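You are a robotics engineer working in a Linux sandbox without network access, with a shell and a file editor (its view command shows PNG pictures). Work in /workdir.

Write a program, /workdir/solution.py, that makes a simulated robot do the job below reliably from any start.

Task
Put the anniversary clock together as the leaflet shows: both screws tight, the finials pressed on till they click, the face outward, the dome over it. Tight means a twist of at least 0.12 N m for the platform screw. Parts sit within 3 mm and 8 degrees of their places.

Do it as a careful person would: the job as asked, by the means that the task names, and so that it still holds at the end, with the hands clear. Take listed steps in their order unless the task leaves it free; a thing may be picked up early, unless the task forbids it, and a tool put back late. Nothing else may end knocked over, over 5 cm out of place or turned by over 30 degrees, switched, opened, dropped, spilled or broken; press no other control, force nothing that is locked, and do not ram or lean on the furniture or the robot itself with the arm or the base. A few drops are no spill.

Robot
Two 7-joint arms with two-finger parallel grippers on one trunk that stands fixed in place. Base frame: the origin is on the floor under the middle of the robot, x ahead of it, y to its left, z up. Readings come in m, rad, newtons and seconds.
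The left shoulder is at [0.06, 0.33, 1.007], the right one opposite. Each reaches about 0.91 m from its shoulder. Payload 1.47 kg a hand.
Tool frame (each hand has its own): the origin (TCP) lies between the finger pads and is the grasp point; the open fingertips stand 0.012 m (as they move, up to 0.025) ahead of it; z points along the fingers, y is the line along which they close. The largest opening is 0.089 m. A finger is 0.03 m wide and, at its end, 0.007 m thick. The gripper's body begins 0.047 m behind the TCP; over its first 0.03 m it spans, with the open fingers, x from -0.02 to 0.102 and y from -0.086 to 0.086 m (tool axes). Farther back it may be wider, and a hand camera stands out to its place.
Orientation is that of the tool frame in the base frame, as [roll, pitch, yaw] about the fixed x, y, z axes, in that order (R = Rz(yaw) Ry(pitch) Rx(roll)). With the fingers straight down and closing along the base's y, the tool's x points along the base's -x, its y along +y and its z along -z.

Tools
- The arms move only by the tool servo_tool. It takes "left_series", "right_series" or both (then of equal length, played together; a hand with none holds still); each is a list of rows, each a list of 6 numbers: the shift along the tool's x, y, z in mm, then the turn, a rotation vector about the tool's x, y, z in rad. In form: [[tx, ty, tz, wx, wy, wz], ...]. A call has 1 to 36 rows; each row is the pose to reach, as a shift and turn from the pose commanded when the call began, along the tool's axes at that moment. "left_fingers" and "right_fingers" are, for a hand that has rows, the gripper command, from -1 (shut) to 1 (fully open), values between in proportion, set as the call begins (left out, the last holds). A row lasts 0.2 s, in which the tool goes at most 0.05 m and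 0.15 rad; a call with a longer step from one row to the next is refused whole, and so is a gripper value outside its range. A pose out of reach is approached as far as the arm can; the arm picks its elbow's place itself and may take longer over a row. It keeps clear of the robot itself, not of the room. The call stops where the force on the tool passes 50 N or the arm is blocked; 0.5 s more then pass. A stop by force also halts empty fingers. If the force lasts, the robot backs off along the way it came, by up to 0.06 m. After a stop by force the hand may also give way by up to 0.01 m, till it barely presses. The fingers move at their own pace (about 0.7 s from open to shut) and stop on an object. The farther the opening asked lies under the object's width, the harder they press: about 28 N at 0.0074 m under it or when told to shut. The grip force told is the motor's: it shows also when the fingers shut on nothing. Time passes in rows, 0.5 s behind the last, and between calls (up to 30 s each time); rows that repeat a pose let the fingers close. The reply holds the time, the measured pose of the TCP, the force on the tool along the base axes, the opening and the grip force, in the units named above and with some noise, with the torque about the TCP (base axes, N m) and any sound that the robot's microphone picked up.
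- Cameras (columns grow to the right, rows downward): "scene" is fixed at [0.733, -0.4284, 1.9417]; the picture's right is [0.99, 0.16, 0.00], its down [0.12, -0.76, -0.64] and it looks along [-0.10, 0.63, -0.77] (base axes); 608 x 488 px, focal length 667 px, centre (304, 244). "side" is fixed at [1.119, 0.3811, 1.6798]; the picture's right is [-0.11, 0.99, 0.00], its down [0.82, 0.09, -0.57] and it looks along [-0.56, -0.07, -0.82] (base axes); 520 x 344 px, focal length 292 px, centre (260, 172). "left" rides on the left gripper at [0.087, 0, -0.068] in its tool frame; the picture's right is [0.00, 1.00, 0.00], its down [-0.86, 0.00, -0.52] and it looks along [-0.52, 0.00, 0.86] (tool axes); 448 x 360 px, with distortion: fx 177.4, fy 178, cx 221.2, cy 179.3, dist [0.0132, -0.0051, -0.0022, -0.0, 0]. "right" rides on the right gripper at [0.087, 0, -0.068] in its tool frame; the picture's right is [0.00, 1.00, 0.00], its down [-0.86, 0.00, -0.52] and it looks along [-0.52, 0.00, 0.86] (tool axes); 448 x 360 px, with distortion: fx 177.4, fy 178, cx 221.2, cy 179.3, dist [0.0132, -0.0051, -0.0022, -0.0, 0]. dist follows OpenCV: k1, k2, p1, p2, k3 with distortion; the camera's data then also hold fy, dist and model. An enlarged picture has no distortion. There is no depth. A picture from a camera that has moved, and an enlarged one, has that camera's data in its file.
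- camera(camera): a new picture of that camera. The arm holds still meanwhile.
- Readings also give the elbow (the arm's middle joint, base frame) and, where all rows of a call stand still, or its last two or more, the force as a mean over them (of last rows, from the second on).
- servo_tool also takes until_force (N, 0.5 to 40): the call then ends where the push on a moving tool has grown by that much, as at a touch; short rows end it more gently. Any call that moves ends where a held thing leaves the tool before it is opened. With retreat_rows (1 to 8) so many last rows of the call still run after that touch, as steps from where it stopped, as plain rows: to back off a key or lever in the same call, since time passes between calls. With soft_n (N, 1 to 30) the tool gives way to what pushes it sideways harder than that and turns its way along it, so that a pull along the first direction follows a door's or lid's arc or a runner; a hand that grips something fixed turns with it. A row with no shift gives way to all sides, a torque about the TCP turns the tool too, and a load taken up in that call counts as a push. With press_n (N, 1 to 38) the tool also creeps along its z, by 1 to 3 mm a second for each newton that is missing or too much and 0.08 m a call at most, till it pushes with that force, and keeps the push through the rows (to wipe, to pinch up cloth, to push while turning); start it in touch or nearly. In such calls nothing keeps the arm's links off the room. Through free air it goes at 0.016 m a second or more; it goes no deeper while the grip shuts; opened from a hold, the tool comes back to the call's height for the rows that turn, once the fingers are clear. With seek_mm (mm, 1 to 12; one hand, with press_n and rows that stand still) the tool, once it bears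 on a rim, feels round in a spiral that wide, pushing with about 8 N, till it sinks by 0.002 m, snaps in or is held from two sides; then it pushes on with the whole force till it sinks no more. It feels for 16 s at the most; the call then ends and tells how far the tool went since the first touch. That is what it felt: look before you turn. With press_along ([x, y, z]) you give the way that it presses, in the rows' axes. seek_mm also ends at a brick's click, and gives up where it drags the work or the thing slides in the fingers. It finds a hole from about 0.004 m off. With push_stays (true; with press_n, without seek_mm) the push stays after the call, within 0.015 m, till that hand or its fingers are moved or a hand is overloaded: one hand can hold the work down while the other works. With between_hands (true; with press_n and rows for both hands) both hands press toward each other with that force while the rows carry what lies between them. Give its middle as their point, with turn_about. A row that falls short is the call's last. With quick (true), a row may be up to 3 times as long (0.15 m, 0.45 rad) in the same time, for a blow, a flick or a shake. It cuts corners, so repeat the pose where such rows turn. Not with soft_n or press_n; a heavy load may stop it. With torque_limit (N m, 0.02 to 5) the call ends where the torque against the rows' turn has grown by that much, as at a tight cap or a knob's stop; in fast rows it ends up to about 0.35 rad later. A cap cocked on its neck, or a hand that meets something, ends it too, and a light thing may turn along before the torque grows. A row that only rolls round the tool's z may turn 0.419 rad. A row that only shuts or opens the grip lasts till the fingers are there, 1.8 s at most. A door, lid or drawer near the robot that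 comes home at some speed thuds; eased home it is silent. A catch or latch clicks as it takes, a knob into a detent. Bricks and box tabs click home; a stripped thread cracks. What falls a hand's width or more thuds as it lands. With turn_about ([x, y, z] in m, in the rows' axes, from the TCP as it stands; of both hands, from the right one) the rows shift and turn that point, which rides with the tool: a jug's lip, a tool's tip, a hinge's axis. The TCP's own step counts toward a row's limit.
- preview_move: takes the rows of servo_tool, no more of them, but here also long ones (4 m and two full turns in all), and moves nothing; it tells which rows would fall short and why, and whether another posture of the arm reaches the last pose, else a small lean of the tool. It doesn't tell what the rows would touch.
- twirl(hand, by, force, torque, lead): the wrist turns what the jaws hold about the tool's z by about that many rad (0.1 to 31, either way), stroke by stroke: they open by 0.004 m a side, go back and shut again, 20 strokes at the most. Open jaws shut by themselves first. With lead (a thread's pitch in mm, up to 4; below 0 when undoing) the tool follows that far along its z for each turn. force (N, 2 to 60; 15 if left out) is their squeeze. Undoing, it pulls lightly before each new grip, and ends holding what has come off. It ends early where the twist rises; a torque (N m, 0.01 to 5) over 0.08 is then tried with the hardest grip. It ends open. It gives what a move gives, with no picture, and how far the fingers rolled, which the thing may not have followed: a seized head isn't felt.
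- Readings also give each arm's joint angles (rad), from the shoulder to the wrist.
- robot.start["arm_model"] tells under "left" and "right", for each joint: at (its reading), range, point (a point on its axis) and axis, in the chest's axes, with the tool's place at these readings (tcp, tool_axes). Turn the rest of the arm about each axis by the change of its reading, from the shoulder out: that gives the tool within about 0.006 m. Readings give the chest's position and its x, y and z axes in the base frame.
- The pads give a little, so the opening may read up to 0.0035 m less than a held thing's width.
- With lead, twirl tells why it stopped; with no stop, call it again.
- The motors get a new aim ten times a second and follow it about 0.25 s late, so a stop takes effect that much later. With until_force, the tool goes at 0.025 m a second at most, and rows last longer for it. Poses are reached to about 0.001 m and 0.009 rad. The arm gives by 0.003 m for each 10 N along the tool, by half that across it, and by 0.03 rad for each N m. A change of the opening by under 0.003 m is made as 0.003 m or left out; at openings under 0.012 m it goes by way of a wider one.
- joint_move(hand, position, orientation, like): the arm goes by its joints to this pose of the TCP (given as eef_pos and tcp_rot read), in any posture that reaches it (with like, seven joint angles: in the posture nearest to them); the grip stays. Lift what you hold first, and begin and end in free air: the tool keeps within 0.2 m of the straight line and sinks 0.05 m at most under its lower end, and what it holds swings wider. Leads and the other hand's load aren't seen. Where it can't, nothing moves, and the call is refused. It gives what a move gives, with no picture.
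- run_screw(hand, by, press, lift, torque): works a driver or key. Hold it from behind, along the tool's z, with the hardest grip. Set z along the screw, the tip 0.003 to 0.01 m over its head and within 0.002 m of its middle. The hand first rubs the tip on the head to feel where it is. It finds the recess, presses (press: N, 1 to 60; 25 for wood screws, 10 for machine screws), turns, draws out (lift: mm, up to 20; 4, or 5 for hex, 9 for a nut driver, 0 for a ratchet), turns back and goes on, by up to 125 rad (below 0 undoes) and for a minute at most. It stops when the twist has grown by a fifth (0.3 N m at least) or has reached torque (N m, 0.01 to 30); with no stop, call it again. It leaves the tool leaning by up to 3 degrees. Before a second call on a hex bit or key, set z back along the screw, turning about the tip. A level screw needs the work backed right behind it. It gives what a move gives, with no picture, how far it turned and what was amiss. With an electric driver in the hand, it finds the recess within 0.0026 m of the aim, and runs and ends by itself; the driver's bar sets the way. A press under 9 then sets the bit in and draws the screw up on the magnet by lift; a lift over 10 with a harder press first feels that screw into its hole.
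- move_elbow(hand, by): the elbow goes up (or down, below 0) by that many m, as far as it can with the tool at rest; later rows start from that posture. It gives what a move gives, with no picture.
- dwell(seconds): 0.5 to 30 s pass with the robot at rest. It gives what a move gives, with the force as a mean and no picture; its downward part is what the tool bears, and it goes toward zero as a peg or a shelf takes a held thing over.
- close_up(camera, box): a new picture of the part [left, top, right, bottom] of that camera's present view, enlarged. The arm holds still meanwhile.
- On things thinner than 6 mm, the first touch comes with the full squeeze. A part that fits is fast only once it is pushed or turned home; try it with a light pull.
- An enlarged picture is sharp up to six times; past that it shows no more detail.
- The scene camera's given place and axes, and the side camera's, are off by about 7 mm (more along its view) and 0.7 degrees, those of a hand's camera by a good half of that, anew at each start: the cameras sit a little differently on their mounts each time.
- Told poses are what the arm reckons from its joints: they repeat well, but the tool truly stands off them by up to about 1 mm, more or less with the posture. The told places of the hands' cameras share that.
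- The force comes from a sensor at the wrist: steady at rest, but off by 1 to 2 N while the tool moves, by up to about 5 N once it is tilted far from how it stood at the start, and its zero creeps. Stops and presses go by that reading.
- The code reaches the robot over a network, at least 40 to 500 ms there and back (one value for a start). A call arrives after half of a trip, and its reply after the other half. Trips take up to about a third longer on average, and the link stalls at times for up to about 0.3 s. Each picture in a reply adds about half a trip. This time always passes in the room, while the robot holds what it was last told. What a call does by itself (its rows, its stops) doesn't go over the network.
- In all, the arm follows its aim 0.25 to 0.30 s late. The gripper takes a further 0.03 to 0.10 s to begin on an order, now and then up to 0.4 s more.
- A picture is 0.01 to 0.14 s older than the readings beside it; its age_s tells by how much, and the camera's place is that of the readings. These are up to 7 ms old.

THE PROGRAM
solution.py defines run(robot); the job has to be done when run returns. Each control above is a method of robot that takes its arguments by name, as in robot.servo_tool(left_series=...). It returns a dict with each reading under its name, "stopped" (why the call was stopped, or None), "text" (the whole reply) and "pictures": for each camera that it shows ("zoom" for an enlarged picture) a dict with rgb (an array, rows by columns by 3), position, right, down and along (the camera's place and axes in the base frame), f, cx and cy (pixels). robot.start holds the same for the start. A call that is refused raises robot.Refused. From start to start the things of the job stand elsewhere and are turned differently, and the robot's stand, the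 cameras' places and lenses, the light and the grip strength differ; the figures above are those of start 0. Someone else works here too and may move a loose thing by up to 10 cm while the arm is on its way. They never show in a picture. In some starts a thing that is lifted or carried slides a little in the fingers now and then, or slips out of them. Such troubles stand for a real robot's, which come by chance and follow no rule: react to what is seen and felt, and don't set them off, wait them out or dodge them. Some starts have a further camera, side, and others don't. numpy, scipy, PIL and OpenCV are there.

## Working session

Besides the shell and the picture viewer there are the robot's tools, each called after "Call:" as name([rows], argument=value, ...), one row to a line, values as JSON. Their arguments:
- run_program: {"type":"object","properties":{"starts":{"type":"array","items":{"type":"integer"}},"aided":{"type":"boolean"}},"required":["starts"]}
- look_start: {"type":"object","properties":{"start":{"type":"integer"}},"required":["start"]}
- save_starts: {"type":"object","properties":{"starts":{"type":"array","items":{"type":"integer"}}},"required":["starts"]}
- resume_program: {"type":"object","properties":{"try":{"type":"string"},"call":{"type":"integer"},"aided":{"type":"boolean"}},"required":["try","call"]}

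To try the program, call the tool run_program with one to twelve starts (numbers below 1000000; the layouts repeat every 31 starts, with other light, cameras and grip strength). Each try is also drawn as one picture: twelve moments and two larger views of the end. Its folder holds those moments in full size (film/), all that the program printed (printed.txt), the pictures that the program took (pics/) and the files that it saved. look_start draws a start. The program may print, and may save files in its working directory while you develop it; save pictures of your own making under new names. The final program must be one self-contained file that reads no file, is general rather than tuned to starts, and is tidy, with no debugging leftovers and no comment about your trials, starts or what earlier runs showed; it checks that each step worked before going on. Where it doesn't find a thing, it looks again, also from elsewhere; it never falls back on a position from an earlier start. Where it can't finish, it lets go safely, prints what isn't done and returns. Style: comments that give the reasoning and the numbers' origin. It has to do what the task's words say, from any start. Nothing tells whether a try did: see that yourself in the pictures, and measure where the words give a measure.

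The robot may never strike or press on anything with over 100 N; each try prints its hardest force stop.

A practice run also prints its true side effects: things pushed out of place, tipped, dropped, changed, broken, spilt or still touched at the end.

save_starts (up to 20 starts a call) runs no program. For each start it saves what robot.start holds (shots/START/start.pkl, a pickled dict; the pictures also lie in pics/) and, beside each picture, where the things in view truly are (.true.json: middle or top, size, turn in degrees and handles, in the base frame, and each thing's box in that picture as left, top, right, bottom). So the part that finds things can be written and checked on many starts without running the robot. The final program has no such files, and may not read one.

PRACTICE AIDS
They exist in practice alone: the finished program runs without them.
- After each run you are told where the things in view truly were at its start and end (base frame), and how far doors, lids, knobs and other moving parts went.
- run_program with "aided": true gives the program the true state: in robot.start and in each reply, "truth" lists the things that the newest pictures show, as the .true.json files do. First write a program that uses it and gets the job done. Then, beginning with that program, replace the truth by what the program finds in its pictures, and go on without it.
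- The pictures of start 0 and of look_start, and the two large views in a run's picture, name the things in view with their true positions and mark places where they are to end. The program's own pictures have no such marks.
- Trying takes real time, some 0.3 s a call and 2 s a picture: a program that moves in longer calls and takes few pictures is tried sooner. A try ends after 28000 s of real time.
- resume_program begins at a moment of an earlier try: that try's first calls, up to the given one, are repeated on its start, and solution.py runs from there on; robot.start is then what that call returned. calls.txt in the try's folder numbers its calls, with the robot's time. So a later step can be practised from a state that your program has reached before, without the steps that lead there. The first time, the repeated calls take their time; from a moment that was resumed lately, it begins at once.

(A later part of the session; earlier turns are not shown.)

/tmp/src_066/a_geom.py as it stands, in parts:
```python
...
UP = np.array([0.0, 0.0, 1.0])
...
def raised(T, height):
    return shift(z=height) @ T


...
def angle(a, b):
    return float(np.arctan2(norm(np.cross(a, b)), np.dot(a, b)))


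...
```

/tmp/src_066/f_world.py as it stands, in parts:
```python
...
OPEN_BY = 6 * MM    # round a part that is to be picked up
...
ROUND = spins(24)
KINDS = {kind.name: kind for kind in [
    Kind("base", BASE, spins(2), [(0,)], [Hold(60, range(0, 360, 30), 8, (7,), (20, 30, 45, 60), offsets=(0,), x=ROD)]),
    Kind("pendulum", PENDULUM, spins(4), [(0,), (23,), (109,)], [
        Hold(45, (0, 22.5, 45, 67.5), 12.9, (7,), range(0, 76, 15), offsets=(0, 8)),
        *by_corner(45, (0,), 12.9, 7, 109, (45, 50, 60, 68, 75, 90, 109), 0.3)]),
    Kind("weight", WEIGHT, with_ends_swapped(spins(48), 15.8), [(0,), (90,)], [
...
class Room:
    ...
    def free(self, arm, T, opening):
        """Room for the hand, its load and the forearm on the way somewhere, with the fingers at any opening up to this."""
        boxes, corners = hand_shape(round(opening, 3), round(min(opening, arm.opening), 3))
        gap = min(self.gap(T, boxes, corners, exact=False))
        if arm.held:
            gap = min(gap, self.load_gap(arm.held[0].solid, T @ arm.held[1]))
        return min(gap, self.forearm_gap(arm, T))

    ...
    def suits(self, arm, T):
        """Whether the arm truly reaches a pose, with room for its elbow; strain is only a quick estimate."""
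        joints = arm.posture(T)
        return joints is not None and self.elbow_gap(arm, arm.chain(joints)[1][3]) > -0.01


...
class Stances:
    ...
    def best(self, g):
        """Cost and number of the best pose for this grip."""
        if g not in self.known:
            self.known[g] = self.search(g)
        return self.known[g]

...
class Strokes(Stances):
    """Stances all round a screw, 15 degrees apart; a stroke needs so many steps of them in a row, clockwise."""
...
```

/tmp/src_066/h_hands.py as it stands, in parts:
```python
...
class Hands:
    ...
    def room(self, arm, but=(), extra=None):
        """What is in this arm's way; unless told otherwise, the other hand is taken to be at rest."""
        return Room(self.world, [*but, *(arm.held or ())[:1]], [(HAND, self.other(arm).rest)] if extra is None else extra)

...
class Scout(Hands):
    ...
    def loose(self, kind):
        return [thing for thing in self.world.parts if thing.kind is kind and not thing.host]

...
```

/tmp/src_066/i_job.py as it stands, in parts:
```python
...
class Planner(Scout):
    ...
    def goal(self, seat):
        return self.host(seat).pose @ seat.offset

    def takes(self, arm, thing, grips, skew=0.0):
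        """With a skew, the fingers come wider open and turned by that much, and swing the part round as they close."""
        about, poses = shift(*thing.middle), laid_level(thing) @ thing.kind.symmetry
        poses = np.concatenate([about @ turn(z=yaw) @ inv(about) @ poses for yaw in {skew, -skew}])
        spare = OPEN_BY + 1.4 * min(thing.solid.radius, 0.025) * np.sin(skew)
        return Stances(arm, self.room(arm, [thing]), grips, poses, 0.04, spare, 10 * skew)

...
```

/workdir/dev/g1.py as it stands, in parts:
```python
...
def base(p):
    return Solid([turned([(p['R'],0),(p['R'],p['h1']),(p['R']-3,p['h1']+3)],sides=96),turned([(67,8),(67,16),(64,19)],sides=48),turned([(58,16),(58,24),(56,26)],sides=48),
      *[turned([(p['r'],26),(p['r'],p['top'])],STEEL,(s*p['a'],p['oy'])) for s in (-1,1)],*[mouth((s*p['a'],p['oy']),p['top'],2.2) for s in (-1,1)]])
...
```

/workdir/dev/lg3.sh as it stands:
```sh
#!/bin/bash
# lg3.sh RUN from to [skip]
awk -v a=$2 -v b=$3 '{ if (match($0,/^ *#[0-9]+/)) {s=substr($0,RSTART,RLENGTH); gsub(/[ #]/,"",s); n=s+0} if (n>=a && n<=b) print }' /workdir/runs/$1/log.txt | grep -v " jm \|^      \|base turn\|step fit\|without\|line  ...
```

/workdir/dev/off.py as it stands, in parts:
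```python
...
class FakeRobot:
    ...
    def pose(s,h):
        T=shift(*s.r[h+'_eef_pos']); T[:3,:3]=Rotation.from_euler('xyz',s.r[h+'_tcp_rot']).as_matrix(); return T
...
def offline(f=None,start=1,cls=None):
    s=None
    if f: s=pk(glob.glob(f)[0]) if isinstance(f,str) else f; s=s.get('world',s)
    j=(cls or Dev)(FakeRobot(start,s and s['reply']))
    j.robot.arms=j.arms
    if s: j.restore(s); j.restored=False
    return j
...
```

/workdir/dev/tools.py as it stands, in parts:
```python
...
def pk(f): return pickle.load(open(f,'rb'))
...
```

Call:
run_program(starts=[100,101,102,103,104,105,106,107])

```text
start 100: the program ran to its end; ended at 1744 s after 1157 calls; force stops 0; side effects: none; picture: runs/066_start100/film.png
truly, at the start (base frame, m): clock base middle [0.654, 0.115, 0.788], turned -79.0 degrees; pendulum middle [0.676, 0.352, 0.779], turned 163.0 degrees; pendulum weight middle [0.524, 0.266, 0.748], turned 88.0 degrees; pendulum weight middle [0.625, 0.475, 0.756], turned 34.0 degrees; pendulum weight middle [0.553, 0.365, 0.756], turned 3.0 degrees; pendulum weight middle [0.541, 0.426, 0.748], turned -158.0 degrees; pillar middle [0.66, 0.48, 0.781], turned -90.0 degrees; pillar middle [0.66, 0.42, 0.781], turned -90.0 degrees; platform middle [0.808, 0.384, 0.754], turned -173.0 degrees; clock movement middle [0.655, -0.196, 0.769], turned 9.0 degrees; clock face middle [0.765, 0.315, 0.776], turned -90.0 degrees; clear dome middle [0.849, -0.274, 0.841], turned -4.0 degrees; finial middle [0.696, -0.297, 0.754], turned -129.0 degrees; finial middle [0.591, -0.33, 0.754], turned 161.0 degrees; stubby screwdriver middle [0.583, -0.19, 0.764], turned -93.0 degrees; clock board middle [0.67, -0.255, 0.75],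 turned -93.0 degrees
truly, at the end (base frame, m): clock base middle [0.652, 0.116, 0.788], turned -79.0 degrees; pendulum middle [0.652, 0.116, 0.797], turned 99.0 degrees; pendulum weight middle [0.67, 0.102, 0.784], turned -167.0 degrees; pendulum weight middle [0.634, 0.129, 0.784], turned 35.0 degrees; pendulum weight middle [0.665, 0.134, 0.784], turned -77.0 degrees; pendulum weight middle [0.639, 0.097, 0.784], turned -151.0 degrees; pillar middle [0.661, 0.074, 0.798], turned -101.0 degrees; pillar middle [0.644, 0.157, 0.798], turned -123.0 degrees; platform middle [0.652, 0.115, 0.837], turned 102.0 degrees; clock movement middle [0.649, 0.115, 0.857], turned -77.0 degrees; clock face middle [0.64, 0.112, 0.867], turned -77.0 degrees; clear dome middle [0.652, 0.116, 0.854], turned 46.0 degrees; platform screw middle [0.66, 0.075, 0.836], turned -87.0 degrees; finial middle [0.651, 0.132, 0.889], turned -129.0 degrees; finial middle [0.658, 0.099, 0.889], turned -177.0 degrees
While trying to fit the weight (3 to go): the weight is not where it was.
The clock is put together.
calls 1157 t 1744 real 3428

start 101: the program ran to its end; ended at 1649 s after 1029 calls; force stops 0; side effects: none; picture: runs/066_start101/film.png
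truly, at the start (base frame, m): clock base middle [0.643, 0.107, 0.788], turned 91.0 degrees; pendulum middle [0.68, 0.305, 0.78], turned -90.0 degrees; pendulum weight middle [0.602, 0.271, 0.756], turned 6.0 degrees; pendulum weight middle [0.551, 0.319, 0.756], turned -127.0 degrees; pendulum weight middle [0.542, 0.241, 0.748], turned 78.0 degrees; pendulum weight middle [0.632, 0.365, 0.756], turned 1.0 degrees; pillar middle [0.66, 0.48, 0.781], turned -90.0 degrees; pillar middle [0.66, 0.42, 0.781], turned -90.0 degrees; platform middle [0.72, 0.471, 0.754], turned -113.0 degrees; clock movement middle [0.807, -0.309, 0.769], turned 94.0 degrees; clock face middle [0.765, 0.315, 0.776], turned -90.0 degrees; clear dome middle [0.725, -0.185, 0.845], turned -90.0 degrees; platform screw middle [0.719, -0.371, 0.744], turned 60.0 degrees; platform screw middle [0.565, -0.368, 0.744], turned 152.0 degrees; finial middle [0.599, -0.245, 0.754], turned 13.0 degrees; finial middle [0.739, -0.274, 0.754], turned 32.0 degrees
truly, at the end (base frame, m): clock base middle [0.643, 0.107, 0.788], turned 91.0 degrees; pendulum middle [0.643, 0.107, 0.797], turned -89.0 degrees; pendulum weight middle [0.626, 0.123, 0.784], turned 70.0 degrees; pendulum weight middle [0.658, 0.123, 0.784], turned -22.0 degrees; pendulum weight middle [0.659, 0.092, 0.784], turned 156.0 degrees; pendulum weight middle [0.627, 0.092, 0.784], turned 7.0 degrees; pillar middle [0.642, 0.15, 0.798], turned -124.0 degrees; pillar middle [0.644, 0.066, 0.798], turned -120.0 degrees; platform middle [0.643, 0.108, 0.837], turned 91.0 degrees; clock movement middle [0.639, 0.108, 0.857], turned -88.0 degrees; clock face middle [0.63, 0.108, 0.867], turned -88.0 degrees; clear dome middle [0.644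, 0.108, 0.854], turned -100.0 degrees; platform screw middle [0.642, 0.149, 0.836], turned -1.0 degrees; finial middle [0.644, 0.125, 0.889], turned -161.0 degrees; finial middle [0.645, 0.091, 0.889], turned -140.0 degrees
The clock is put together.
calls 1029 t 1649 real 3179

start 102: the program ran to its end; ended at 1929 s after 1246 calls; force stops 0; side effects: none; picture: runs/066_start102/film.png
truly, at the start (base frame, m): clock base middle [0.647, 0.076, 0.788], turned -40.0 degrees; pendulum middle [0.686, 0.234, 0.77], turned -99.0 degrees; pendulum weight middle [0.62, 0.236, 0.748], turned -15.0 degrees; pendulum weight middle [0.541, 0.292, 0.751], turned -159.0 degrees; pendulum weight middle [0.582, 0.536, 0.748], turned 73.0 degrees; pendulum weight middle [0.624, 0.506, 0.756], turned -86.0 degrees; pillar middle [0.66, 0.48, 0.781], turned -90.0 degrees; pillar middle [0.66, 0.42, 0.781], turned -90.0 degrees; platform middle [0.775, 0.489, 0.754], turned 139.0 degrees; clock movement middle [0.699, -0.27, 0.769], turned -174.0 degrees; clock face middle [0.765, 0.315, 0.776], turned -90.0 degrees; clear dome middle [0.754, -0.167, 0.845], turned -176.0 degrees; platform screw middle [0.593, -0.372, 0.744], turned -176.0 degrees; platform screw middle [0.745, -0.365, 0.744], turned -125.0 degrees; finial middle [0.857, -0.23, 0.746], turned -157.0 degrees; finial middle [0.605, -0.293, 0.754], turned 106.0 degrees
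truly, at the end (base frame, m): clock base middle [0.645, 0.076, 0.788], turned -40.0 degrees; pendulum middle [0.645, 0.076, 0.797], turned -36.0 degrees; pendulum weight middle [0.623, 0.073, 0.784], turned -92.0 degrees; pendulum weight middle [0.649, 0.054, 0.784], turned 73.0 degrees; pendulum weight middle [0.642, 0.098, 0.784], turned 38.0 degrees; pendulum weight middle [0.667, 0.079, 0.784], turned 19.0 degrees; pillar middle [0.677, 0.049, 0.798], turned -128.0 degrees; pillar middle [0.613, 0.103, 0.798], turned -120.0 degrees; platform middle [0.645, 0.076, 0.837], turned 141.0 degrees; clock movement middle [0.647, 0.079, 0.857], turned 141.0 degrees; clock face middle [0.653, 0.087, 0.867], turned 141.0 degrees; clear dome middle [0.645, 0.077, 0.854], turned 175.0 degrees; platform screw middle [0.677, 0.049, 0.836], turned -145.0 degrees; platform screw middle [0.613, 0.103, 0.836], turned 169.0 degrees; finial middle [0.631, 0.086, 0.889], turned 150.0 degrees; finial middle [0.657, 0.064, 0.889], turned -143.0 degrees
While trying to fit the weight (3 to go): the fingers met something on their way to the weight.
The clock is put together.
calls 1246 t 1929 real 3612

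start 103: the program ran to its end; ended at 2189 s after 1580 calls; force stops 0; side effects: none; picture: runs/066_start103/film.png
truly, at the start (base frame, m): clock base middle [0.597, 0.064, 0.788], turned -109.0 degrees; pendulum middle [0.699, 0.258, 0.779], turned 80.0 degrees; pendulum weight middle [0.569, 0.24, 0.748], turned -85.0 degrees; pendulum weight middle [0.558, 0.389, 0.756], turned 5.0 degrees; pendulum weight middle [0.575, 0.295, 0.756], turned -134.0 degrees; pendulum weight middle [0.688, 0.495, 0.756], turned -180.0 degrees; pillar middle [0.66, 0.48, 0.781], turned -90.0 degrees; pillar middle [0.66, 0.42, 0.781], turned -90.0 degrees; platform middle [0.691, 0.341, 0.758], turned 151.0 degrees; clock movement middle [0.858, -0.238, 0.761], turned 114.0 degrees; clock face middle [0.765, 0.315, 0.776], turned -90.0 degrees; clear dome middle [0.722, -0.182, 0.845], turned -91.0 degrees; finial middle [0.775, -0.273, 0.754], turned 172.0 degrees; finial middle [0.689, -0.297, 0.754], turned 3.0 degrees; stubby screwdriver middle [0.587, -0.154, 0.764], turned -91.0 degrees; pendulum board middle [0.68, 0.39, 0.751], turned -90.0 degrees
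truly, at the end (base frame, m): clock base middle [0.596, 0.065, 0.788], turned -109.0 degrees; pendulum middle [0.596, 0.065, 0.797], turned 71.0 degrees; pendulum weight middle [0.576, 0.055, 0.784], turned 38.0 degrees; pendulum weight middle [0.616, 0.075, 0.784], turned -2.0 degrees; pendulum weight middle [0.606, 0.045, 0.784], turned -147.0 degrees; pendulum weight middle [0.586, 0.085, 0.784], turned -109.0 degrees; pillar middle [0.61, 0.105, 0.798], turned -119.0 degrees; pillar middle [0.582, 0.025, 0.798], turned -138.0 degrees; platform middle [0.596, 0.065, 0.837], turned 71.0 degrees; clock movement middle [0.592, 0.066, 0.857], turned -109.0 degrees; clock face middle [0.583, 0.069, 0.867], turned -109.0 degrees; clear dome middle [0.595, 0.066, 0.854], turned -60.0 degrees; platform screw middle [0.582, 0.025, 0.836], turned -91.0 degrees; finial middle [0.592, 0.049, 0.889], turned 141.0 degrees; finial middle [0.603, 0.081, 0.889], turned -138.0 degrees
While trying to fit the weight (4 to go): the weight slipped out of the left hand.
While trying to fit the finial (1 to go): the finial slipped out of the right hand.
The clock is put together.
calls 1580 t 2189 real 3900

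start 104: the program ran to its end; ended at 3221 s after 2548 calls; force stops 0; side effects: none; picture: runs/066_start104/film.png
truly, at the start (base frame, m): clock base middle [0.606, 0.07, 0.788], turned 94.0 degrees; pendulum middle [0.798, 0.236, 0.771], turned -156.0 degrees; pendulum weight middle [0.628, 0.282, 0.756], turned -51.0 degrees; pendulum weight middle [0.54, 0.283, 0.748], turned 158.0 degrees; pendulum weight middle [0.636, 0.468, 0.756], turned -80.0 degrees; pendulum weight middle [0.624, 0.233, 0.748], turned -6.0 degrees; pillar middle [0.667, 0.474, 0.781], turned -91.0 degrees; pillar middle [0.666, 0.414, 0.781], turned -91.0 degrees; platform middle [0.81, 0.416, 0.758], turned 38.0 degrees; clock movement middle [0.658, -0.287, 0.769], turned -85.0 degrees; clock face middle [0.77, 0.307, 0.776], turned -91.0 degrees; clear dome middle [0.73, -0.159, 0.845], turned -85.0 degrees; platform screw middle [0.545, -0.268, 0.744], turned 153.0 degrees; finial middle [0.605, -0.287, 0.754], turned -17.0 degrees; finial middle [0.76, -0.284, 0.754], turned 81.0 degrees; stubby screwdriver middle [0.593, -0.147, 0.764], turned -85.0 degrees
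truly, at the end (base frame, m): clock base middle [0.603, 0.071, 0.788], turned 93.0 degrees; pendulum middle [0.604, 0.071, 0.797], turned -177.0 degrees; pendulum weight middle [0.62, 0.056, 0.784], turned -48.0 degrees; pendulum weight middle [0.587, 0.086, 0.784], turned 168.0 degrees; pendulum weight middle [0.619, 0.088, 0.784], turned 172.0 degrees; pendulum weight middle [0.589, 0.053, 0.784], turned 170.0 degrees; pillar middle [0.606, 0.029, 0.798], turned -113.0 degrees; pillar middle [0.601, 0.113, 0.798], turned -122.0 degrees; platform middle [0.603, 0.071, 0.837], turned -86.0 degrees; clock movement middle [0.6, 0.071, 0.857], turned -86.0 degrees; clock face middle [0.591, 0.071, 0.867], turned -86.0 degrees; clear dome middle [0.877, -0.057, 0.803], turned 48.0 degrees; platform screw middle [0.606, 0.029, 0.836], turned 19.0 degrees; platform screw middle [0.601, 0.113, 0.836], turned 71.0 degrees; finial middle [0.607, 0.055, 0.889], turned -140.0 degrees; finial middle [0.605, 0.089, 0.889], turned -140.0 degrees
While trying to fit the pendulum (1 to go): the pendulum slipped out of the left hand.
While trying to fit the weight (4 to go): the weight is not where it was.
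While trying to fit the weight (4 to go): the fingers met something on their way to the weight.
While trying to fit the weight (4 to go): the weight is no longer where it was.
While trying to fit the weight (3 to go): the weight slipped out of the left hand.
While trying to fit the pillar (2 to go): the pillar is not where it was.
While trying to fit the pillar (2 to go): the pillar is not where it was.
While trying to fit the dome (1 to go): the dome slipped out of the left hand.
While trying to fit the dome (1 to go): the base, the dome or the leaflet is nowhere to be seen.
While trying to fit the dome (1 to go): the base, the dome or the leaflet is nowhere to be seen.
While trying to fit the dome (1 to go): the base, the dome or the leaflet is nowhere to be seen.
While trying to fit the dome (1 to go): the base, the dome or the leaflet is nowhere to be seen.
Not done: fit the dome (1 to go).
calls 2548 t 3221 real 5216

start 105: the program ran to its end; ended at 1958 s after 1199 calls; force stops 1, the hardest at 50 N; side effects: none; picture: runs/066_start105/film.png
truly, at the start (base frame, m): clock base middle [0.656, 0.072, 0.788], turned 108.0 degrees; pendulum middle [0.666, 0.274, 0.779], turned 1.0 degrees; pendulum weight middle [0.563, 0.277, 0.756], turned 69.0 degrees; pendulum weight middle [0.687, 0.539, 0.748], turned 51.0 degrees; pendulum weight middle [0.537, 0.497, 0.748], turned -53.0 degrees; pendulum weight middle [0.65, 0.363, 0.756], turned 74.0 degrees; pillar middle [0.66, 0.48, 0.781], turned -90.0 degrees; pillar middle [0.66, 0.42, 0.781], turned -90.0 degrees; platform middle [0.813, 0.461, 0.757], turned -160.0 degrees; clock movement middle [0.67, -0.308, 0.769], turned 163.0 degrees; clock face middle [0.765, 0.315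, 0.776], turned -90.0 degrees; clear dome middle [0.772, -0.165, 0.845], turned -166.0 degrees; platform screw middle [0.568, -0.073, 0.744], turned -169.0 degrees; finial middle [0.671, -0.24, 0.754], turned 60.0 degrees; finial middle [0.74, -0.3, 0.754], turned -100.0 degrees; stubby screwdriver middle [0.59, -0.16, 0.764], turned -90.0 degrees
truly, at the end (base frame, m): clock base middle [0.651, 0.073, 0.788], turned 107.0 degrees; pendulum middle [0.65, 0.073, 0.797], turned 18.0 degrees; pendulum weight middle [0.63, 0.083, 0.784], turned 72.0 degrees; pendulum weight middle [0.661, 0.092, 0.784], turned -5.0 degrees; pendulum weight middle [0.64, 0.053, 0.784], turned -35.0 degrees; pendulum weight middle [0.67, 0.062, 0.784], turned 129.0 degrees; pillar middle [0.663, 0.033, 0.798], turned -138.0 degrees; pillar middle [0.638, 0.113, 0.798], turned -132.0 degrees; platform middle [0.65, 0.073, 0.837], turned 108.0 degrees; clock movement middle [0.647, 0.073, 0.857], turned -72.0 degrees; clock face middle [0.638, 0.07, 0.867], turned -72.0 degrees; clear dome middle [0.651, 0.072, 0.854], turned -148.0 degrees; platform screw middle [0.663, 0.033, 0.836], turned -65.0 degrees; platform screw middle [0.638, 0.113, 0.836], turned 69.0 degrees; finial middle [0.658, 0.058, 0.889], turned -167.0 degrees; finial middle [0.647, 0.09, 0.889], turned -143.0 degrees
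While trying to fit the platform (1 to go): the platform is no longer where it was.
The clock is put together.
calls 1199 t 1958 real 3588

start 106: the program ran to its end; ended at 1349 s after 1108 calls; force stops 0; side effects: none; picture: runs/066_start106/film.png
truly, at the start (base frame, m): clock base middle [0.414, 0.444, 0.788], turned -156.0 degrees; pendulum middle [0.384, 0.628, 0.779], turned 60.0 degrees; pendulum weight middle [0.304, 0.533, 0.756], turned 74.0 degrees; pendulum weight middle [0.148, 0.634, 0.756], turned 116.0 degrees; pendulum weight middle [0.256, 0.617, 0.756], turned -25.0 degrees; pendulum weight middle [0.176, 0.683, 0.756], turned 171.0 degrees; pillar middle [0.198, 0.725, 0.781], turned -45.0 degrees; pillar middle [0.241, 0.683, 0.781], turned -45.0 degrees; platform middle [0.4, 0.728, 0.754], turned -48.0 degrees; clock movement middle [0.74, 0.167, 0.769], turned -45.0 degrees; clock face middle [0.389, 0.683, 0.776], turned -45.0 degrees; clear dome middle [0.748, 0.345, 0.845], turned -18.0 degrees; platform screw middle [0.574, 0.3, 0.752], turned -133.0 degrees; platform screw middle [0.624, 0.269, 0.752], turned -89.0 degrees; finial middle [0.872, 0.309, 0.746], turned -120.0 degrees; finial middle [0.692, 0.195, 0.754], turned 26.0 degrees
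truly, at the end (base frame, m): clock base middle [0.414, 0.446, 0.788], turned -157.0 degrees; pendulum middle [0.414, 0.446, 0.797], turned 23.0 degrees; pendulum weight middle [0.435, 0.438, 0.784], turned -34.0 degrees; pendulum weight middle [0.423, 0.467, 0.784], turned 171.0 degrees; pendulum weight middle [0.394, 0.455, 0.784], turned -140.0 degrees; pendulum weight middle [0.406, 0.425, 0.784], turned 51.0 degrees; pillar middle [0.453, 0.462, 0.798], turned -104.0 degrees; pillar middle [0.376, 0.429, 0.798], turned -99.0 degrees; platform middle [0.414, 0.446, 0.837], turned 23.0 degrees; clock movement middle [0.74, 0.167, 0.769], turned -45.0 degrees; clock face middle [0.389, 0.683, 0.776], turned -45.0 degrees; clear dome middle [0.748, 0.345, 0.845], turned -17.0 degrees; finial middle [0.872, 0.309, 0.746], turned -120.0 degrees; finial middle [0.691, 0.196, 0.754], turned 113.0 degrees
While trying to tighten the screws: no hand can take the screwdriver as it lay.
While trying to tighten the screws: no hand can take the screwdriver as it lay.
While trying to tighten the screws: no hand can take the screwdriver as it lay.
While trying to tighten the screws: the right arm stopped: stopped in row 16 (left hand): the arm was blocked (arm near the other arm); the commanded pose is now the measured one.
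While trying to tighten the screws: the right arm stopped: right hand out of reach, approached as far as the arm can.
While trying to tighten the screws: the right arm stopped: right hand out of reach, approached as far as the arm can.
While trying to tighten the screws: the right arm stopped: right hand out of reach, approached as far as the arm can.
While trying to tighten the screws: the right arm stopped: right hand out of reach, approached as far as the arm can.
While trying to tighten the screws: the right arm stopped: right hand out of reach, approached as far as the arm can.
Not done: tighten the screws; fit the movement (1 to go); fit the finial (2 to go); fit the face (1 to go); fit the dome (1 to go).
calls 1108 t 1349 real 2230

start 107: the program ran to its end; ended at 1763 s after 1344 calls; force stops 0; side effects: none; picture: runs/066_start107/film.png
truly, at the start (base frame, m): clock base middle [0.642, 0.1, 0.788], turned -12.0 degrees; pendulum middle [0.702, 0.231, 0.771], turned 69.0 degrees; pendulum weight middle [0.625, 0.534, 0.748], turned 126.0 degrees; pendulum weight middle [0.613, 0.388, 0.756], turned -133.0 degrees; pendulum weight middle [0.539, 0.53, 0.748], turned 69.0 degrees; pendulum weight middle [0.692, 0.521, 0.756], turned -101.0 degrees; pillar middle [0.66, 0.48, 0.781], turned -90.0 degrees; pillar middle [0.66, 0.42, 0.781], turned -90.0 degrees; platform middle [0.824, 0.472, 0.753], turned 160.0 degrees; clock movement middle [0.868, -0.211, 0.761], turned 28.0 degrees; clock face middle [0.765, 0.315, 0.776], turned -90.0 degrees; clear dome middle [0.686, -0.177, 0.845], turned -89.0 degrees; platform screw middle [0.542, -0.167, 0.744], turned 100.0 degrees; platform screw middle [0.537, -0.211, 0.744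], turned -136.0 degrees; finial middle [0.744, -0.323, 0.754], turned 22.0 degrees; finial middle [0.687, -0.306, 0.754], turned -169.0 degrees
truly, at the end (base frame, m): clock base middle [0.638, 0.099, 0.788], turned -12.0 degrees; pendulum middle [0.638, 0.099, 0.797], turned 78.0 degrees; pendulum weight middle [0.626, 0.118, 0.784], turned 113.0 degrees; pendulum weight middle [0.657, 0.111, 0.784], turned -63.0 degrees; pendulum weight middle [0.619, 0.087, 0.784], turned 136.0 degrees; pendulum weight middle [0.65, 0.08, 0.784], turned 151.0 degrees; pillar middle [0.597, 0.107, 0.798], turned -138.0 degrees; pillar middle [0.679, 0.09, 0.798], turned -121.0 degrees; platform middle [0.638, 0.099, 0.837], turned 168.0 degrees; clock movement middle [0.637, 0.095, 0.857], turned -13.0 degrees; clock face middle [0.635, 0.086, 0.867], turned -13.0 degrees; clear dome middle [0.639, 0.099, 0.854], turned -89.0 degrees; platform screw middle [0.597, 0.107, 0.836], turned -107.0 degrees; finial middle [0.622, 0.105, 0.889], turned 43.0 degrees; finial middle [0.655, 0.097, 0.889], turned -107.0 degrees
While trying to fit the pillar (2 to go): the pillar is not where it was.
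While trying to fit the pillar (2 to go): the pillar is not where it was.
While trying to fit the finial (2 to go): the finial is not where it was.
The clock is put together.
calls 1344 t 1763 real 3360
```

```bash
cd /workdir; n=$(grep -n "step tighten" runs/066_start106/log.txt | head -1 | sed 's/.*#\([0-9]*\).*/\1/'); W=260 dev/lg3.sh 066_start106 $n $((n+420)) "survey" | head -60
```

```text
#527 step tighten the screws
#527 plan driver ('left', np.float64(inf), True) ('left', np.float64(3.2), False) (None, np.float64(inf), True) (None, inf, False)
#535 examine screwdriver [606.5 232.8 760.3] tilt 82.7 0.709
#535 plan driver ('left', np.float64(inf), True) (None, inf, False) (None, np.float64(inf), True) (None, inf, False)
#535 sweep inf
TROUBLE no hand can take the screwdriver as it lay 'tighten', 'take']
#537 step tighten the screws
#627 plan driver ('left', np.float64(inf), True) (None, inf, False) (None, np.float64(inf), True) (None, inf, False)
#634 examine screwdriver [606.5 232.8 760.7] tilt 82.7 0.6678
#634 plan driver ('left', np.float64(inf), True) (None, inf, False) (None, np.float64(inf), True) (None, inf, False)
#634 sweep inf
TROUBLE no hand can take the screwdriver as it lay 'tighten', 'take']
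#636 step tighten the screws
#729 plan driver ('left', np.float64(inf), True) (None, inf, False) (None, np.float64(inf), True) (None, inf, False)
#736 examine screwdriver [606.4 232.7 760.5] tilt 82.9 0.697
#736 plan driver ('left', np.float64(inf), True) (None, inf, False) (None, np.float64(inf), True) (None, inf, False)
#736 sweep inf
TROUBLE no hand can take the screwdriver as it lay 'tighten', 'take']
#738 step tighten the screws
 #756 REFUSED joint_move it found no way there; nothing moved [ 1.65 0.37 -0.29 1.28 -0.66 1.2 -0.13] from [1.223, 0.463, -0.147, 1.244, -0.38, 1.091, -1.616] [0.29 0.28 1.16] other [0.4419, 0.4486, 1.2071]
 #757 servo_tool heard None stopped stopped in row 16 (left hand): the arm was blocked (arm near the other arm); the commanded pose is now the measured one
 #757 SHORT right pos [0.3083, 0.281, 1.1504] rot [2.373, 0.005, 1.837] q [1.587, 0.368, -0.258, 1.295, -0.632, 1.175, -0.321] elbow [0.0712, -0.1771, 1.262] rows 17 [ 97.92 21.9 -126.84 -0.24 -0.11 1.16] from [0.4315, 0.2477, 1.0896] [2.829, 0.455, 2.764] [1.
#757 step tighten the screws
 #830 REFUSED joint_move it found no way there; nothing moved [ 1.65 0.37 -0.29 1.28 -0.66 1.2 -0.13] from [1.218, 0.463, -0.141, 1.244, -0.382, 1.091, -1.618] [0.29 0.28 1.16] other [0.442, 0.4482, 1.2071]
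 #831 SHORT right pos [0.3038, 0.2821, 1.1521] rot [2.365, -0.026, 1.798] q [1.599, 0.372, -0.26, 1.288, -0.644, 1.185, -0.262] elbow [0.069, -0.1758, 1.2619] rows 17 [ 98.78 22.15 -126.72 -0.24 -0.11 1.16] from [0.4318, 0.2472, 1.0893] [2.831, 0.457, 2.766] [
#831 step tighten the screws
 #894 REFUSED joint_move it found no way there; nothing moved [ 1.65 0.37 -0.29 1.28 -0.66 1.2 -0.13] from [1.216, 0.457, -0.136, 1.255, -0.394, 1.086, -1.606] [0.29 0.28 1.16] other [0.442, 0.4484, 1.2065]
 #895 SHORT right pos [0.3016, 0.2822, 1.1555] rot [2.368, -0.043, 1.789] q [1.593, 0.368, -0.251, 1.281, -0.642, 1.192, -0.246] elbow [0.069, -0.1768, 1.2618] rows 17 [ 97.45 22.61 -127.75 -0.24 -0.1 1.16] from [0.4311, 0.2472, 1.0892] [2.824, 0.461, 2.761] [
#895 step tighten the screws
```

```bash
cd /workdir; n=$(grep -n "step fit the dome" runs/066_start104/log.txt | head -1 | sed 's/.*#\([0-9]*\).*/\1/'); awk -v a=$n -v b=$((n+40)) '{ if (match($0,/^ *#[0-9]+/)) {s=substr($0,RSTART,RLENGTH); gsub(/[ #]/,"",s); n=s+0} if (n>=a && n<=b) print }' runs/066_start104/log.txt | cut -c1-220; grep -n "stopped" runs/066_start105/log.txt | grep -v "None\|twirl" | cut -c1-300
```

```text
#1910 t=2773 confirm face [591.   71.5 867.2] tilt 0.8 1.0 [ -0.37   0.3    0.09 -13.53  -1.84   2.36]
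#1910 t=2773 step fit the dome (1 to go)
#1910 t=2773 plan dome left 0.2483 left 0.6594 direct [ -93.      0.    178.04    0.   2617.99    0.  ]
   #1912 jm left dt 1.7 dq 0.73 dp 0.06 miss 0.04 0.7 [ 1.   0.3 -0.5  2.  -1.   0.4  1.3]  
   #1916 jm left dt 3.2 dq 1.50 dp 0.14 miss 0.01 0.4 [-0.1  0.6  0.2  1.3  0.5  1.1  0.2]  
#1919 t=2782 examine dome [781.4  89.1 836.7] tilt 0.0 0.9529
#1919 t=2782 plan dome left 0.2483 left 0.6566 direct [ -93.      0.    178.04    0.   2617.99    0.  ]
   #1920 jm left dt 2.7 dq 0.49 dp 0.09 miss 0.02 0.8 [ 0.3  0.6 -0.   1.3 -0.   0.7  0.1]  
#1923 t=2785 last look dome [781.3  89.1 836.7] tilt 0.1 0.8583 0.7073
#1926 t=2791 grip dome 0.022 0.0218 [ 0.23  0.14 -0.37  0.06 -2.59  2.43]
   #1928 servo_tool heard None stopped stopped in row 4 (left hand): the held thing left the tool; the commanded pose is now the measured one
TROUBLE the dome slipped out of the left hand ['work', 'bring', 'insert', 'travel', 'cross_over', 'move', 'go', 'play', 'use']
#1928 t=2795 step fit the dome (1 to go)
   #1929 jm left dt 3.9 dq 2.59 dp 0.17 miss 0.09 0.7 [ 0.2  0.1  0.1  1.7  0.2  1.1 -2.5]  
   #1937 jm left dt 3.5 dq 0.70 dp 0.14 miss 0.07 0.7 [ 0.7  0.5 -0.1  1.2 -0.2  1.4 -1.8]  
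   #1945 jm left dt 4.8 dq 1.79 dp 0.49 miss 0.04 0.6 [-0.3 -0.2  0.   1.5  0.   1.8  0. ]  
   #1947 jm right dt 2.4 dq 0.64 dp 0.26 miss 0.04 1.8 [-0.   0.2  0.1  1.5  0.2  1.1  0.6]  
554:   #1055 servo_tool heard snap stopped stopped in row 2 (left hand): the force on the tool passed its limit at 50 N (the readings are from after the stop); the commanded pose is now the measured one
```

```bash
cd /workdir; export OMP_NUM_THREADS=1 OPENBLAS_NUM_THREADS=1; ls -l --time-style=full-iso runs/066_start10*/film.png | awk '{print $7,$9}'; grep -n "without" runs/066_start106/log.txt | head -5; grep -n "screwdriver\"" -A8 src/f_world.py | head -50; grep -n "^class Strokes" -A28 src/f_world.py; grep -n "BY_NECK\|FROM_BEHIND" src/f_world.py
```

```text
00:00:00.000000000 runs/066_start100/film.png
00:00:00.000000000 runs/066_start101/film.png
00:00:00.000000000 runs/066_start102/film.png
00:00:00.000000000 runs/066_start103/film.png
00:00:00.000000000 runs/066_start104/film.png
00:00:00.000000000 runs/066_start105/film.png
00:00:00.000000000 runs/066_start106/film.png
00:00:00.000000000 runs/066_start107/film.png
275:#535 t=906 without dome 1 inf inf
277:#535 t=906 without finial 1 inf inf
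279:#535 t=906 without movement 1 inf inf
281:#535 t=906 without dome 3 inf inf
311:#634 t=998 without dome 1 inf inf
128:    Kind("screwdriver", SCREWDRIVER, ROUND, [(83,)], [
129-        Hold(76, (90,), 34.6, (6, 3.5, 1), (25, 35, 45, 55, 65, 75, 83), offsets=(0, 6))]),
130-    Kind("dome", DOME, ROUND, [(0,)], [Hold(186, (90,), 22, (8, 5), range(0, 61, 15))])]}
131-
132-
133-# The screwdriver turns best held from behind, but lies too low to be taken so. One hand takes it by the neck,
134-# with its camera toward the tip, and leaves the other one the rest of the handle. A lean of 10 degrees adds reach.
135-BY_NECK = [g for g in Hold(44, (90,), 28.8, (6, 3), (75, 83, 90), offsets=(0,)).grips(SCREWDRIVER) if g.pose[2, 0] < 0]
136-FROM_BEHIND = list(Hold(80, (90,), 34.6, (13,), (0, 10), offsets=(0,)).grips(SCREWDRIVER))
483:class Strokes(Stances):
484-    """Stances all round a screw, 15 degrees apart; a stroke needs so many steps of them in a row, clockwise."""
485-
486-    STEPS = 7
487-
488-    def search(self, g):
489-        costs = [self.cost(g, k) if np.isfinite(rough) else np.inf for k, rough in enumerate(self.rough[g])]
490-        worst = np.max([np.roll(costs, step) for step in range(self.STEPS + 1)], axis=0)
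491-        return worst.min(), int(worst.argmin())
492-
493-
494-class Plan:
495-    def __init__(self, cost=np.inf, thing=None, arm=None, grip=None, poses=(None,), spare=OPEN_BY, seat=None):
496-        self.cost, self.thing, self.arm, self.grip, self.spare = cost, thing, arm, grip, spare
497-        self.poses, self.taken, self.put = poses, poses[0], poses[-1]    # the part's pose at each end
498-        self.seat = seat    # None if it is only set down
499-        self.passes_to = None   # the other hand's plan, if that one gets the part from this one
500-
501-
502-def best_plan(thing, *ends, seat=None):
503-    """The cheapest grip that suits these ends of a carry."""
504-    plan, grips = Plan(), ends[0].grips
505-    bounds = np.array([g.cost for g in grips]) + sum(end.bound for end in ends)
506-    for g in np.argsort(bounds):
507-        cost, poses = bounds[g], []
508-        for end in ends:
509-            if cost < plan.cost:
510-                more, k = end.best(g)
511-                cost += more - end.bound[g]
135:BY_NECK = [g for g in Hold(44, (90,), 28.8, (6, 3), (75, 83, 90), offsets=(0,)).grips(SCREWDRIVER) if g.pose[2, 0] < 0]
136:FROM_BEHIND = list(Hold(80, (90,), 34.6, (13,), (0, 10), offsets=(0,)).grips(SCREWDRIVER))
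```

```bash
cd /workdir; export OMP_NUM_THREADS=1 OPENBLAS_NUM_THREADS=1; cat > /tmp/r1.py <<'E'
__name__='x'; exec(open('/workdir/dev/off.py').read()); VERBOSE=0
f='/workdir/runs/066_start106/n0535_examine_screwdriver0.pkl'
j=offline(f,1); d=j.loose(KINDS['screwdriver'])[0]; d.pose=pk(f)['T']; arm=j.arms[0]
print(d.pose[:3,2],j.base.middle,[(p.kind.name,(p.middle*1000).round()) for p in j.world.parts if not p.host])
grips=[g for g in d.kind.grips if g.camera_high and g.pose[2,0]<0]
tk=j.takes(arm,d,grips); st=[Strokes(arm, j.room(arm,[d]), grips, raised(j.goal(s),0.006)@ROUND,0.026,0) for s in j.screws]
for k,g in enumerate(grips):
    print(k,'lean %.0f'%np.degrees(angle(g.pose[:3,2],-UP)),(g.point*1000).round(),'c%.1f'%g.cost,'take %.1f/%.1f'%(tk.bound[k],tk.best(k)[0]),' '.join('%.1f/%.1f'%(s.bound[k],s.best(k)[0]) for s in st),flush=True)
E
timeout 100 python /tmp/r1.py
```

```text
[-0.72  0.68  0.13] [0.42 0.45 0.79] [('base', array([416., 446., 787.])), ('dome', array([747., 346., 844.])), ('screwdriver', array([607., 233., 760.])), ('movement', array([739., 169., 769.])), ('finial', array([870., 310., 746.])), ('finial', array([691., 196., 754.])), ('face', array([390., 684., 776.]))]
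0 lean 25 [ 0.  0. 76.] c0.3 take 0.4/inf 0.4/0.6 0.3/0.5
1 lean 25 [ 0.  0. 76.] c0.5 take 0.4/inf 0.4/0.6 0.3/0.5
2 lean 25 [ 0.  0. 76.] c0.8 take 0.4/inf 0.4/0.6 0.3/0.5
3 lean 25 [ 0.  0. 76.] c0.4 take 0.4/inf 0.4/0.6 0.3/0.5
4 lean 25 [ 0.  0. 76.] c0.7 take 0.4/inf 0.4/0.6 0.3/0.5
5 lean 25 [ 0.  0. 76.] c0.9 take 0.4/inf 0.4/0.6 0.3/0.5
6 lean 25 [ 0.  0. 76.] c0.4 take 0.4/inf 0.3/0.6 0.3/0.5
7 lean 25 [ 0.  0. 76.] c0.7 take 0.4/inf 0.3/0.6 0.3/0.5
8 lean 25 [ 0.  0. 76.] c0.9 take 0.4/inf 0.3/0.6 0.3/0.5
9 lean 45 [ 0.  0. 76.] c0.5 take 0.3/inf 0.7/0.9 0.4/0.9
10 lean 45 [ 0.  0. 76.] c0.8 take 0.3/inf 0.7/0.9 0.4/0.9
11 lean 45 [ 0.  0. 76.] c1.0 take 0.3/inf 0.7/0.9 0.4/0.9
12 lean 45 [ 0.  0. 76.] c0.6 take 0.3/inf 0.7/0.9 0.4/0.9
13 lean 45 [ 0.  0. 76.] c0.9 take 0.3/inf 0.7/0.9 0.4/0.9
14 lean 45 [ 0.  0. 76.] c1.1 take 0.3/inf 0.7/0.9 0.4/0.9
15 lean 45 [ 0.  0. 76.] c0.6 take 0.3/inf 0.7/0.9 0.4/0.9
16 lean 45 [ 0.  0. 76.] c0.9 take 0.3/inf 0.7/0.9 0.4/0.9
17 lean 45 [ 0.  0. 76.] c1.1 take 0.3/inf 0.7/0.9 0.4/0.9
18 lean 35 [ 0.  0. 76.] c0.4 take 0.3/inf 0.5/0.8 0.3/0.7
19 lean 35 [ 0.  0. 76.] c0.6 take 0.3/inf 0.5/0.8 0.3/0.7
20 lean 35 [ 0.  0. 76.] c0.9 take 0.3/inf 0.5/0.8 0.3/0.7
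21 lean 35 [ 0.  0. 76.] c0.5 take 0.3/inf 0.5/0.8 0.3/0.7
22 lean 35 [ 0.  0. 76.] c0.8 take 0.3/inf 0.5/0.8 0.3/0.7
23 lean 35 [ 0.  0. 76.] c1.0 take 0.3/inf 0.5/0.8 0.3/0.7
24 lean 35 [ 0.  0. 76.] c0.5 take 0.3/inf 0.5/0.8 0.3/0.7
25 lean 35 [ 0.  0. 76.] c0.8 take 0.3/inf 0.5/0.8 0.3/0.7
26 lean 35 [ 0.  0. 76.] c1.0 take 0.3/inf 0.5/0.8 0.3/0.7
```

```bash
cd /workdir; export OMP_NUM_THREADS=1 OPENBLAS_NUM_THREADS=1; grep -n "^class Stances" -A52 src/f_world.py; cat > /tmp/r2.py <<'E'
exec(open('/tmp/r1.py').read().split('grips=[g')[0])
grips=[g for g in d.kind.grips if g.pose[2,0]<0]
print('cam',len(grips),len(d.kind.grips))
room=j.room(arm,[d]); tk=j.takes(arm,d,grips)
for k,g in enumerate(grips):
    if k%3: continue
    ks=np.flatnonzero(np.isfinite(tk.rough[k])); out=[]
    for q in ks:
        T=tk.poses[q]@g.pose
        if abs(T[2,1])<.3: out.append('%d:z%.2f gap%.1f suit%d'%(q,T[2,2],1000*room.free(arm,T,g.width+OPEN_BY),room.suits(arm,T)))
    print(k,'lean %.0f'%np.degrees(angle(g.pose[:3,2],-UP)),g.camera_high,'%.1f'%tk.best(k)[0],out,flush=True)
E
timeout 100 python /tmp/r2.py
```

```text
422:class Stances:
423-    """The ways for one arm to have a part at one of some poses, with each grip; coming and going straight up."""
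424-
425-    def __init__(self, arm, room, grips, poses, rise, spare, costs=0.0, surcharge=lambda k: 0.0):
426-        self.arm, self.room, self.grips, self.poses, self.rise, self.spare = arm, room, grips, poses, rise, spare
427-        self.surcharge = surcharge    # the part of a pose's cost that takes long to work out
428-        self.rough = np.zeros((len(grips), len(poses))) + costs    # a quick lower bound of each stance's cost
429-        for g, rough in enumerate(self.rough):
430-            tools = poses @ grips[g].pose
431-            lean, roll = np.arccos(np.clip(-tools[:, 2, 2], -1, 1)), np.arcsin(np.minimum(np.abs(tools[:, 2, 1]), 1))
432-            lowest = (self.shape(g)[1] @ tools[:, 2, :3].T).min(0) + tools[:, 2, 3]
433-            rough += 0.3 * lean + 2 * roll + np.where((roll > 0.5) | (lowest < room.world.table + 0.4 * MM), np.inf, 0)
434-            possible = np.isfinite(rough)
435-            if possible.any():
436-                tools = tools[possible]
437-                rough[possible] += arm.strain(np.array([tools, shift(z=rise) @ tools])).max(0) + room.world.misgivings(arm, tools)
438-        self.bound, self.known = self.rough.min(1), {}
439-
440-    def shape(self, g):
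441-        return hand_shape(self.grips[g].width + self.spare, self.grips[g].width)
442-
443-    def cost(self, g, k, limit=np.inf):
444-        grip, shape, pose = self.grips[g], self.shape(g), self.poses[k]
445-        tool = pose @ grip.pose
446-        gap, height = self.room.gap(tool, *shape)
447-        least = 0 if grip.rough else 0.5 * MM    # as a last resort, the fingers may brush a holder
448-        cost = (self.rough[g, k] + tightness(gap, 5 * MM, least) + tightness(height, 2 * MM, 0.4 * MM) / 2
449-                + tightness(self.room.forearm_gap(self.arm, tool), 0.02, 0.004))
450-        for up in np.arange(0.012, self.rise + 0.011, 0.012):
451-            if cost < limit:
452-                higher = self.room.gap(backed(tool, up), *shape)[0]
453-                if higher < gap:
454-                    cost, gap = cost + tightness(higher, 5 * MM, least), higher
455-        if cost < limit and tool[2, 2] > -0.99 and self.spare and self.catches(grip, pose):
456-            return np.inf
457-        if cost < limit and tool[2, 2] > -0.95 and not self.room.suits(self.arm, raised(tool, self.rise)):
458-            return np.inf
459-        return cost + self.surcharge(k) if cost < limit else cost
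460-
461-    def catches(self, grip, pose):
462-        """Whether leaning fingers, open and on their way up, would catch on the part itself."""
463-        boxes = hand_shape(grip.width + self.spare)[0]
464-        gaps = [box_gaps(grip.solid.cloud, inv(pose) @ backed(pose @ grip.pose, up), boxes, 1).min()
465-                for up in (0, 0.008, 0.016, 0.028, 0.04)]
466-        return min(gaps) < min(gaps[0], 0.3 * MM) - 0.3 * MM
467-
468-    def best(self, g):
469-        """Cost and number of the best pose for this grip."""
470-        if g not in self.known:
471-            self.known[g] = self.search(g)
472-        return self.known[g]
473-
474-    def search(self, g):
[-0.72  0.68  0.13] [0.42 0.45 0.79] [('base', array([416., 446., 787.])), ('dome', array([747., 346., 844.])), ('screwdriver', array([607., 233., 760.])), ('movement', array([739., 169., 769.])), ('finial', array([870., 310., 746.])), ('finial', array([691., 196., 754.])), ('face', array([390., 684., 776.]))]
cam 63 126
0 lean 25 True inf ['11:z-0.52 gap-5.3 suit0', '12:z-0.53 gap-7.5 suit0', '13:z-0.52 gap-7.7 suit0']
3 lean 25 True inf ['11:z-0.52 gap-5.3 suit0', '12:z-0.53 gap-2.9 suit0', '13:z-0.52 gap-5.3 suit0']
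6 lean 25 True inf ['12:z-0.53 gap-7.8 suit0']
9 lean 55 False inf ['11:z-0.86 gap-5.3 suit1', '12:z-0.89 gap-4.9 suit1', '13:z-0.86 gap-7.0 suit1']
12 lean 55 False 1.8 ['11:z-0.86 gap-5.3 suit1', '12:z-0.89 gap-2.2 suit1', '13:z-0.86 gap-3.8 suit1']
15 lean 55 False inf ['11:z-0.86 gap-5.6 suit1', '12:z-0.89 gap-4.9 suit1', '13:z-0.86 gap-7.7 suit1']
18 lean 83 False 0.4 ['11:z-0.97 gap-5.2 suit1', '12:z-1.00 gap1.6 suit1', '13:z-0.97 gap-4.0 suit1']
21 lean 83 False 0.4 ['11:z-0.97 gap-5.2 suit1', '12:z-1.00 gap1.6 suit1', '13:z-0.97 gap-3.9 suit1']
24 lean 83 False 0.4 ['11:z-0.97 gap-5.2 suit1', '12:z-1.00 gap1.6 suit1', '13:z-0.97 gap-4.0 suit1']
27 lean 45 True inf ['11:z-0.77 gap-5.3 suit1', '12:z-0.79 gap-4.5 suit0', '13:z-0.77 gap-7.2 suit1']
30 lean 45 True inf ['11:z-0.77 gap-5.3 suit1', '12:z-0.79 gap-2.8 suit0', '13:z-0.77 gap-4.1 suit1']
33 lean 45 True inf ['11:z-0.77 gap-6.5 suit1', '12:z-0.79 gap-7.7 suit0', '13:z-0.77 gap-7.7 suit1']
36 lean 75 False 1.1 ['11:z-0.96 gap-5.3 suit1', '12:z-0.99 gap-0.2 suit1', '13:z-0.96 gap-5.7 suit1']
39 lean 75 False 0.7 ['11:z-0.96 gap-5.3 suit1', '12:z-0.99 gap0.8 suit1', '13:z-0.96 gap-3.7 suit1']
42 lean 75 False 1.6 ['11:z-0.96 gap-5.8 suit1', '12:z-0.99 gap-1.1 suit1', '13:z-0.96 gap-5.7 suit1']
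45 lean 35 True inf ['11:z-0.65 gap-5.3 suit1', '12:z-0.67 gap-6.4 suit0', '13:z-0.65 gap-7.7 suit1']
48 lean 35 True inf ['11:z-0.65 gap-5.3 suit1', '12:z-0.67 gap-2.0 suit0', '13:z-0.65 gap-4.6 suit1']
51 lean 35 True inf ['12:z-0.67 gap-7.8 suit0']
54 lean 65 False inf ['11:z-0.92 gap-5.3 suit1', '12:z-0.95 gap-2.8 suit1', '13:z-0.92 gap-7.2 suit1']
57 lean 65 False 1.2 ['11:z-0.92 gap-5.3 suit1', '12:z-0.95 gap-0.6 suit1', '13:z-0.92 gap-3.6 suit1']
60 lean 65 False inf ['11:z-0.92 gap-5.3 suit1', '12:z-0.95 gap-4.3 suit1', '13:z-0.92 gap-7.7 suit1']
```

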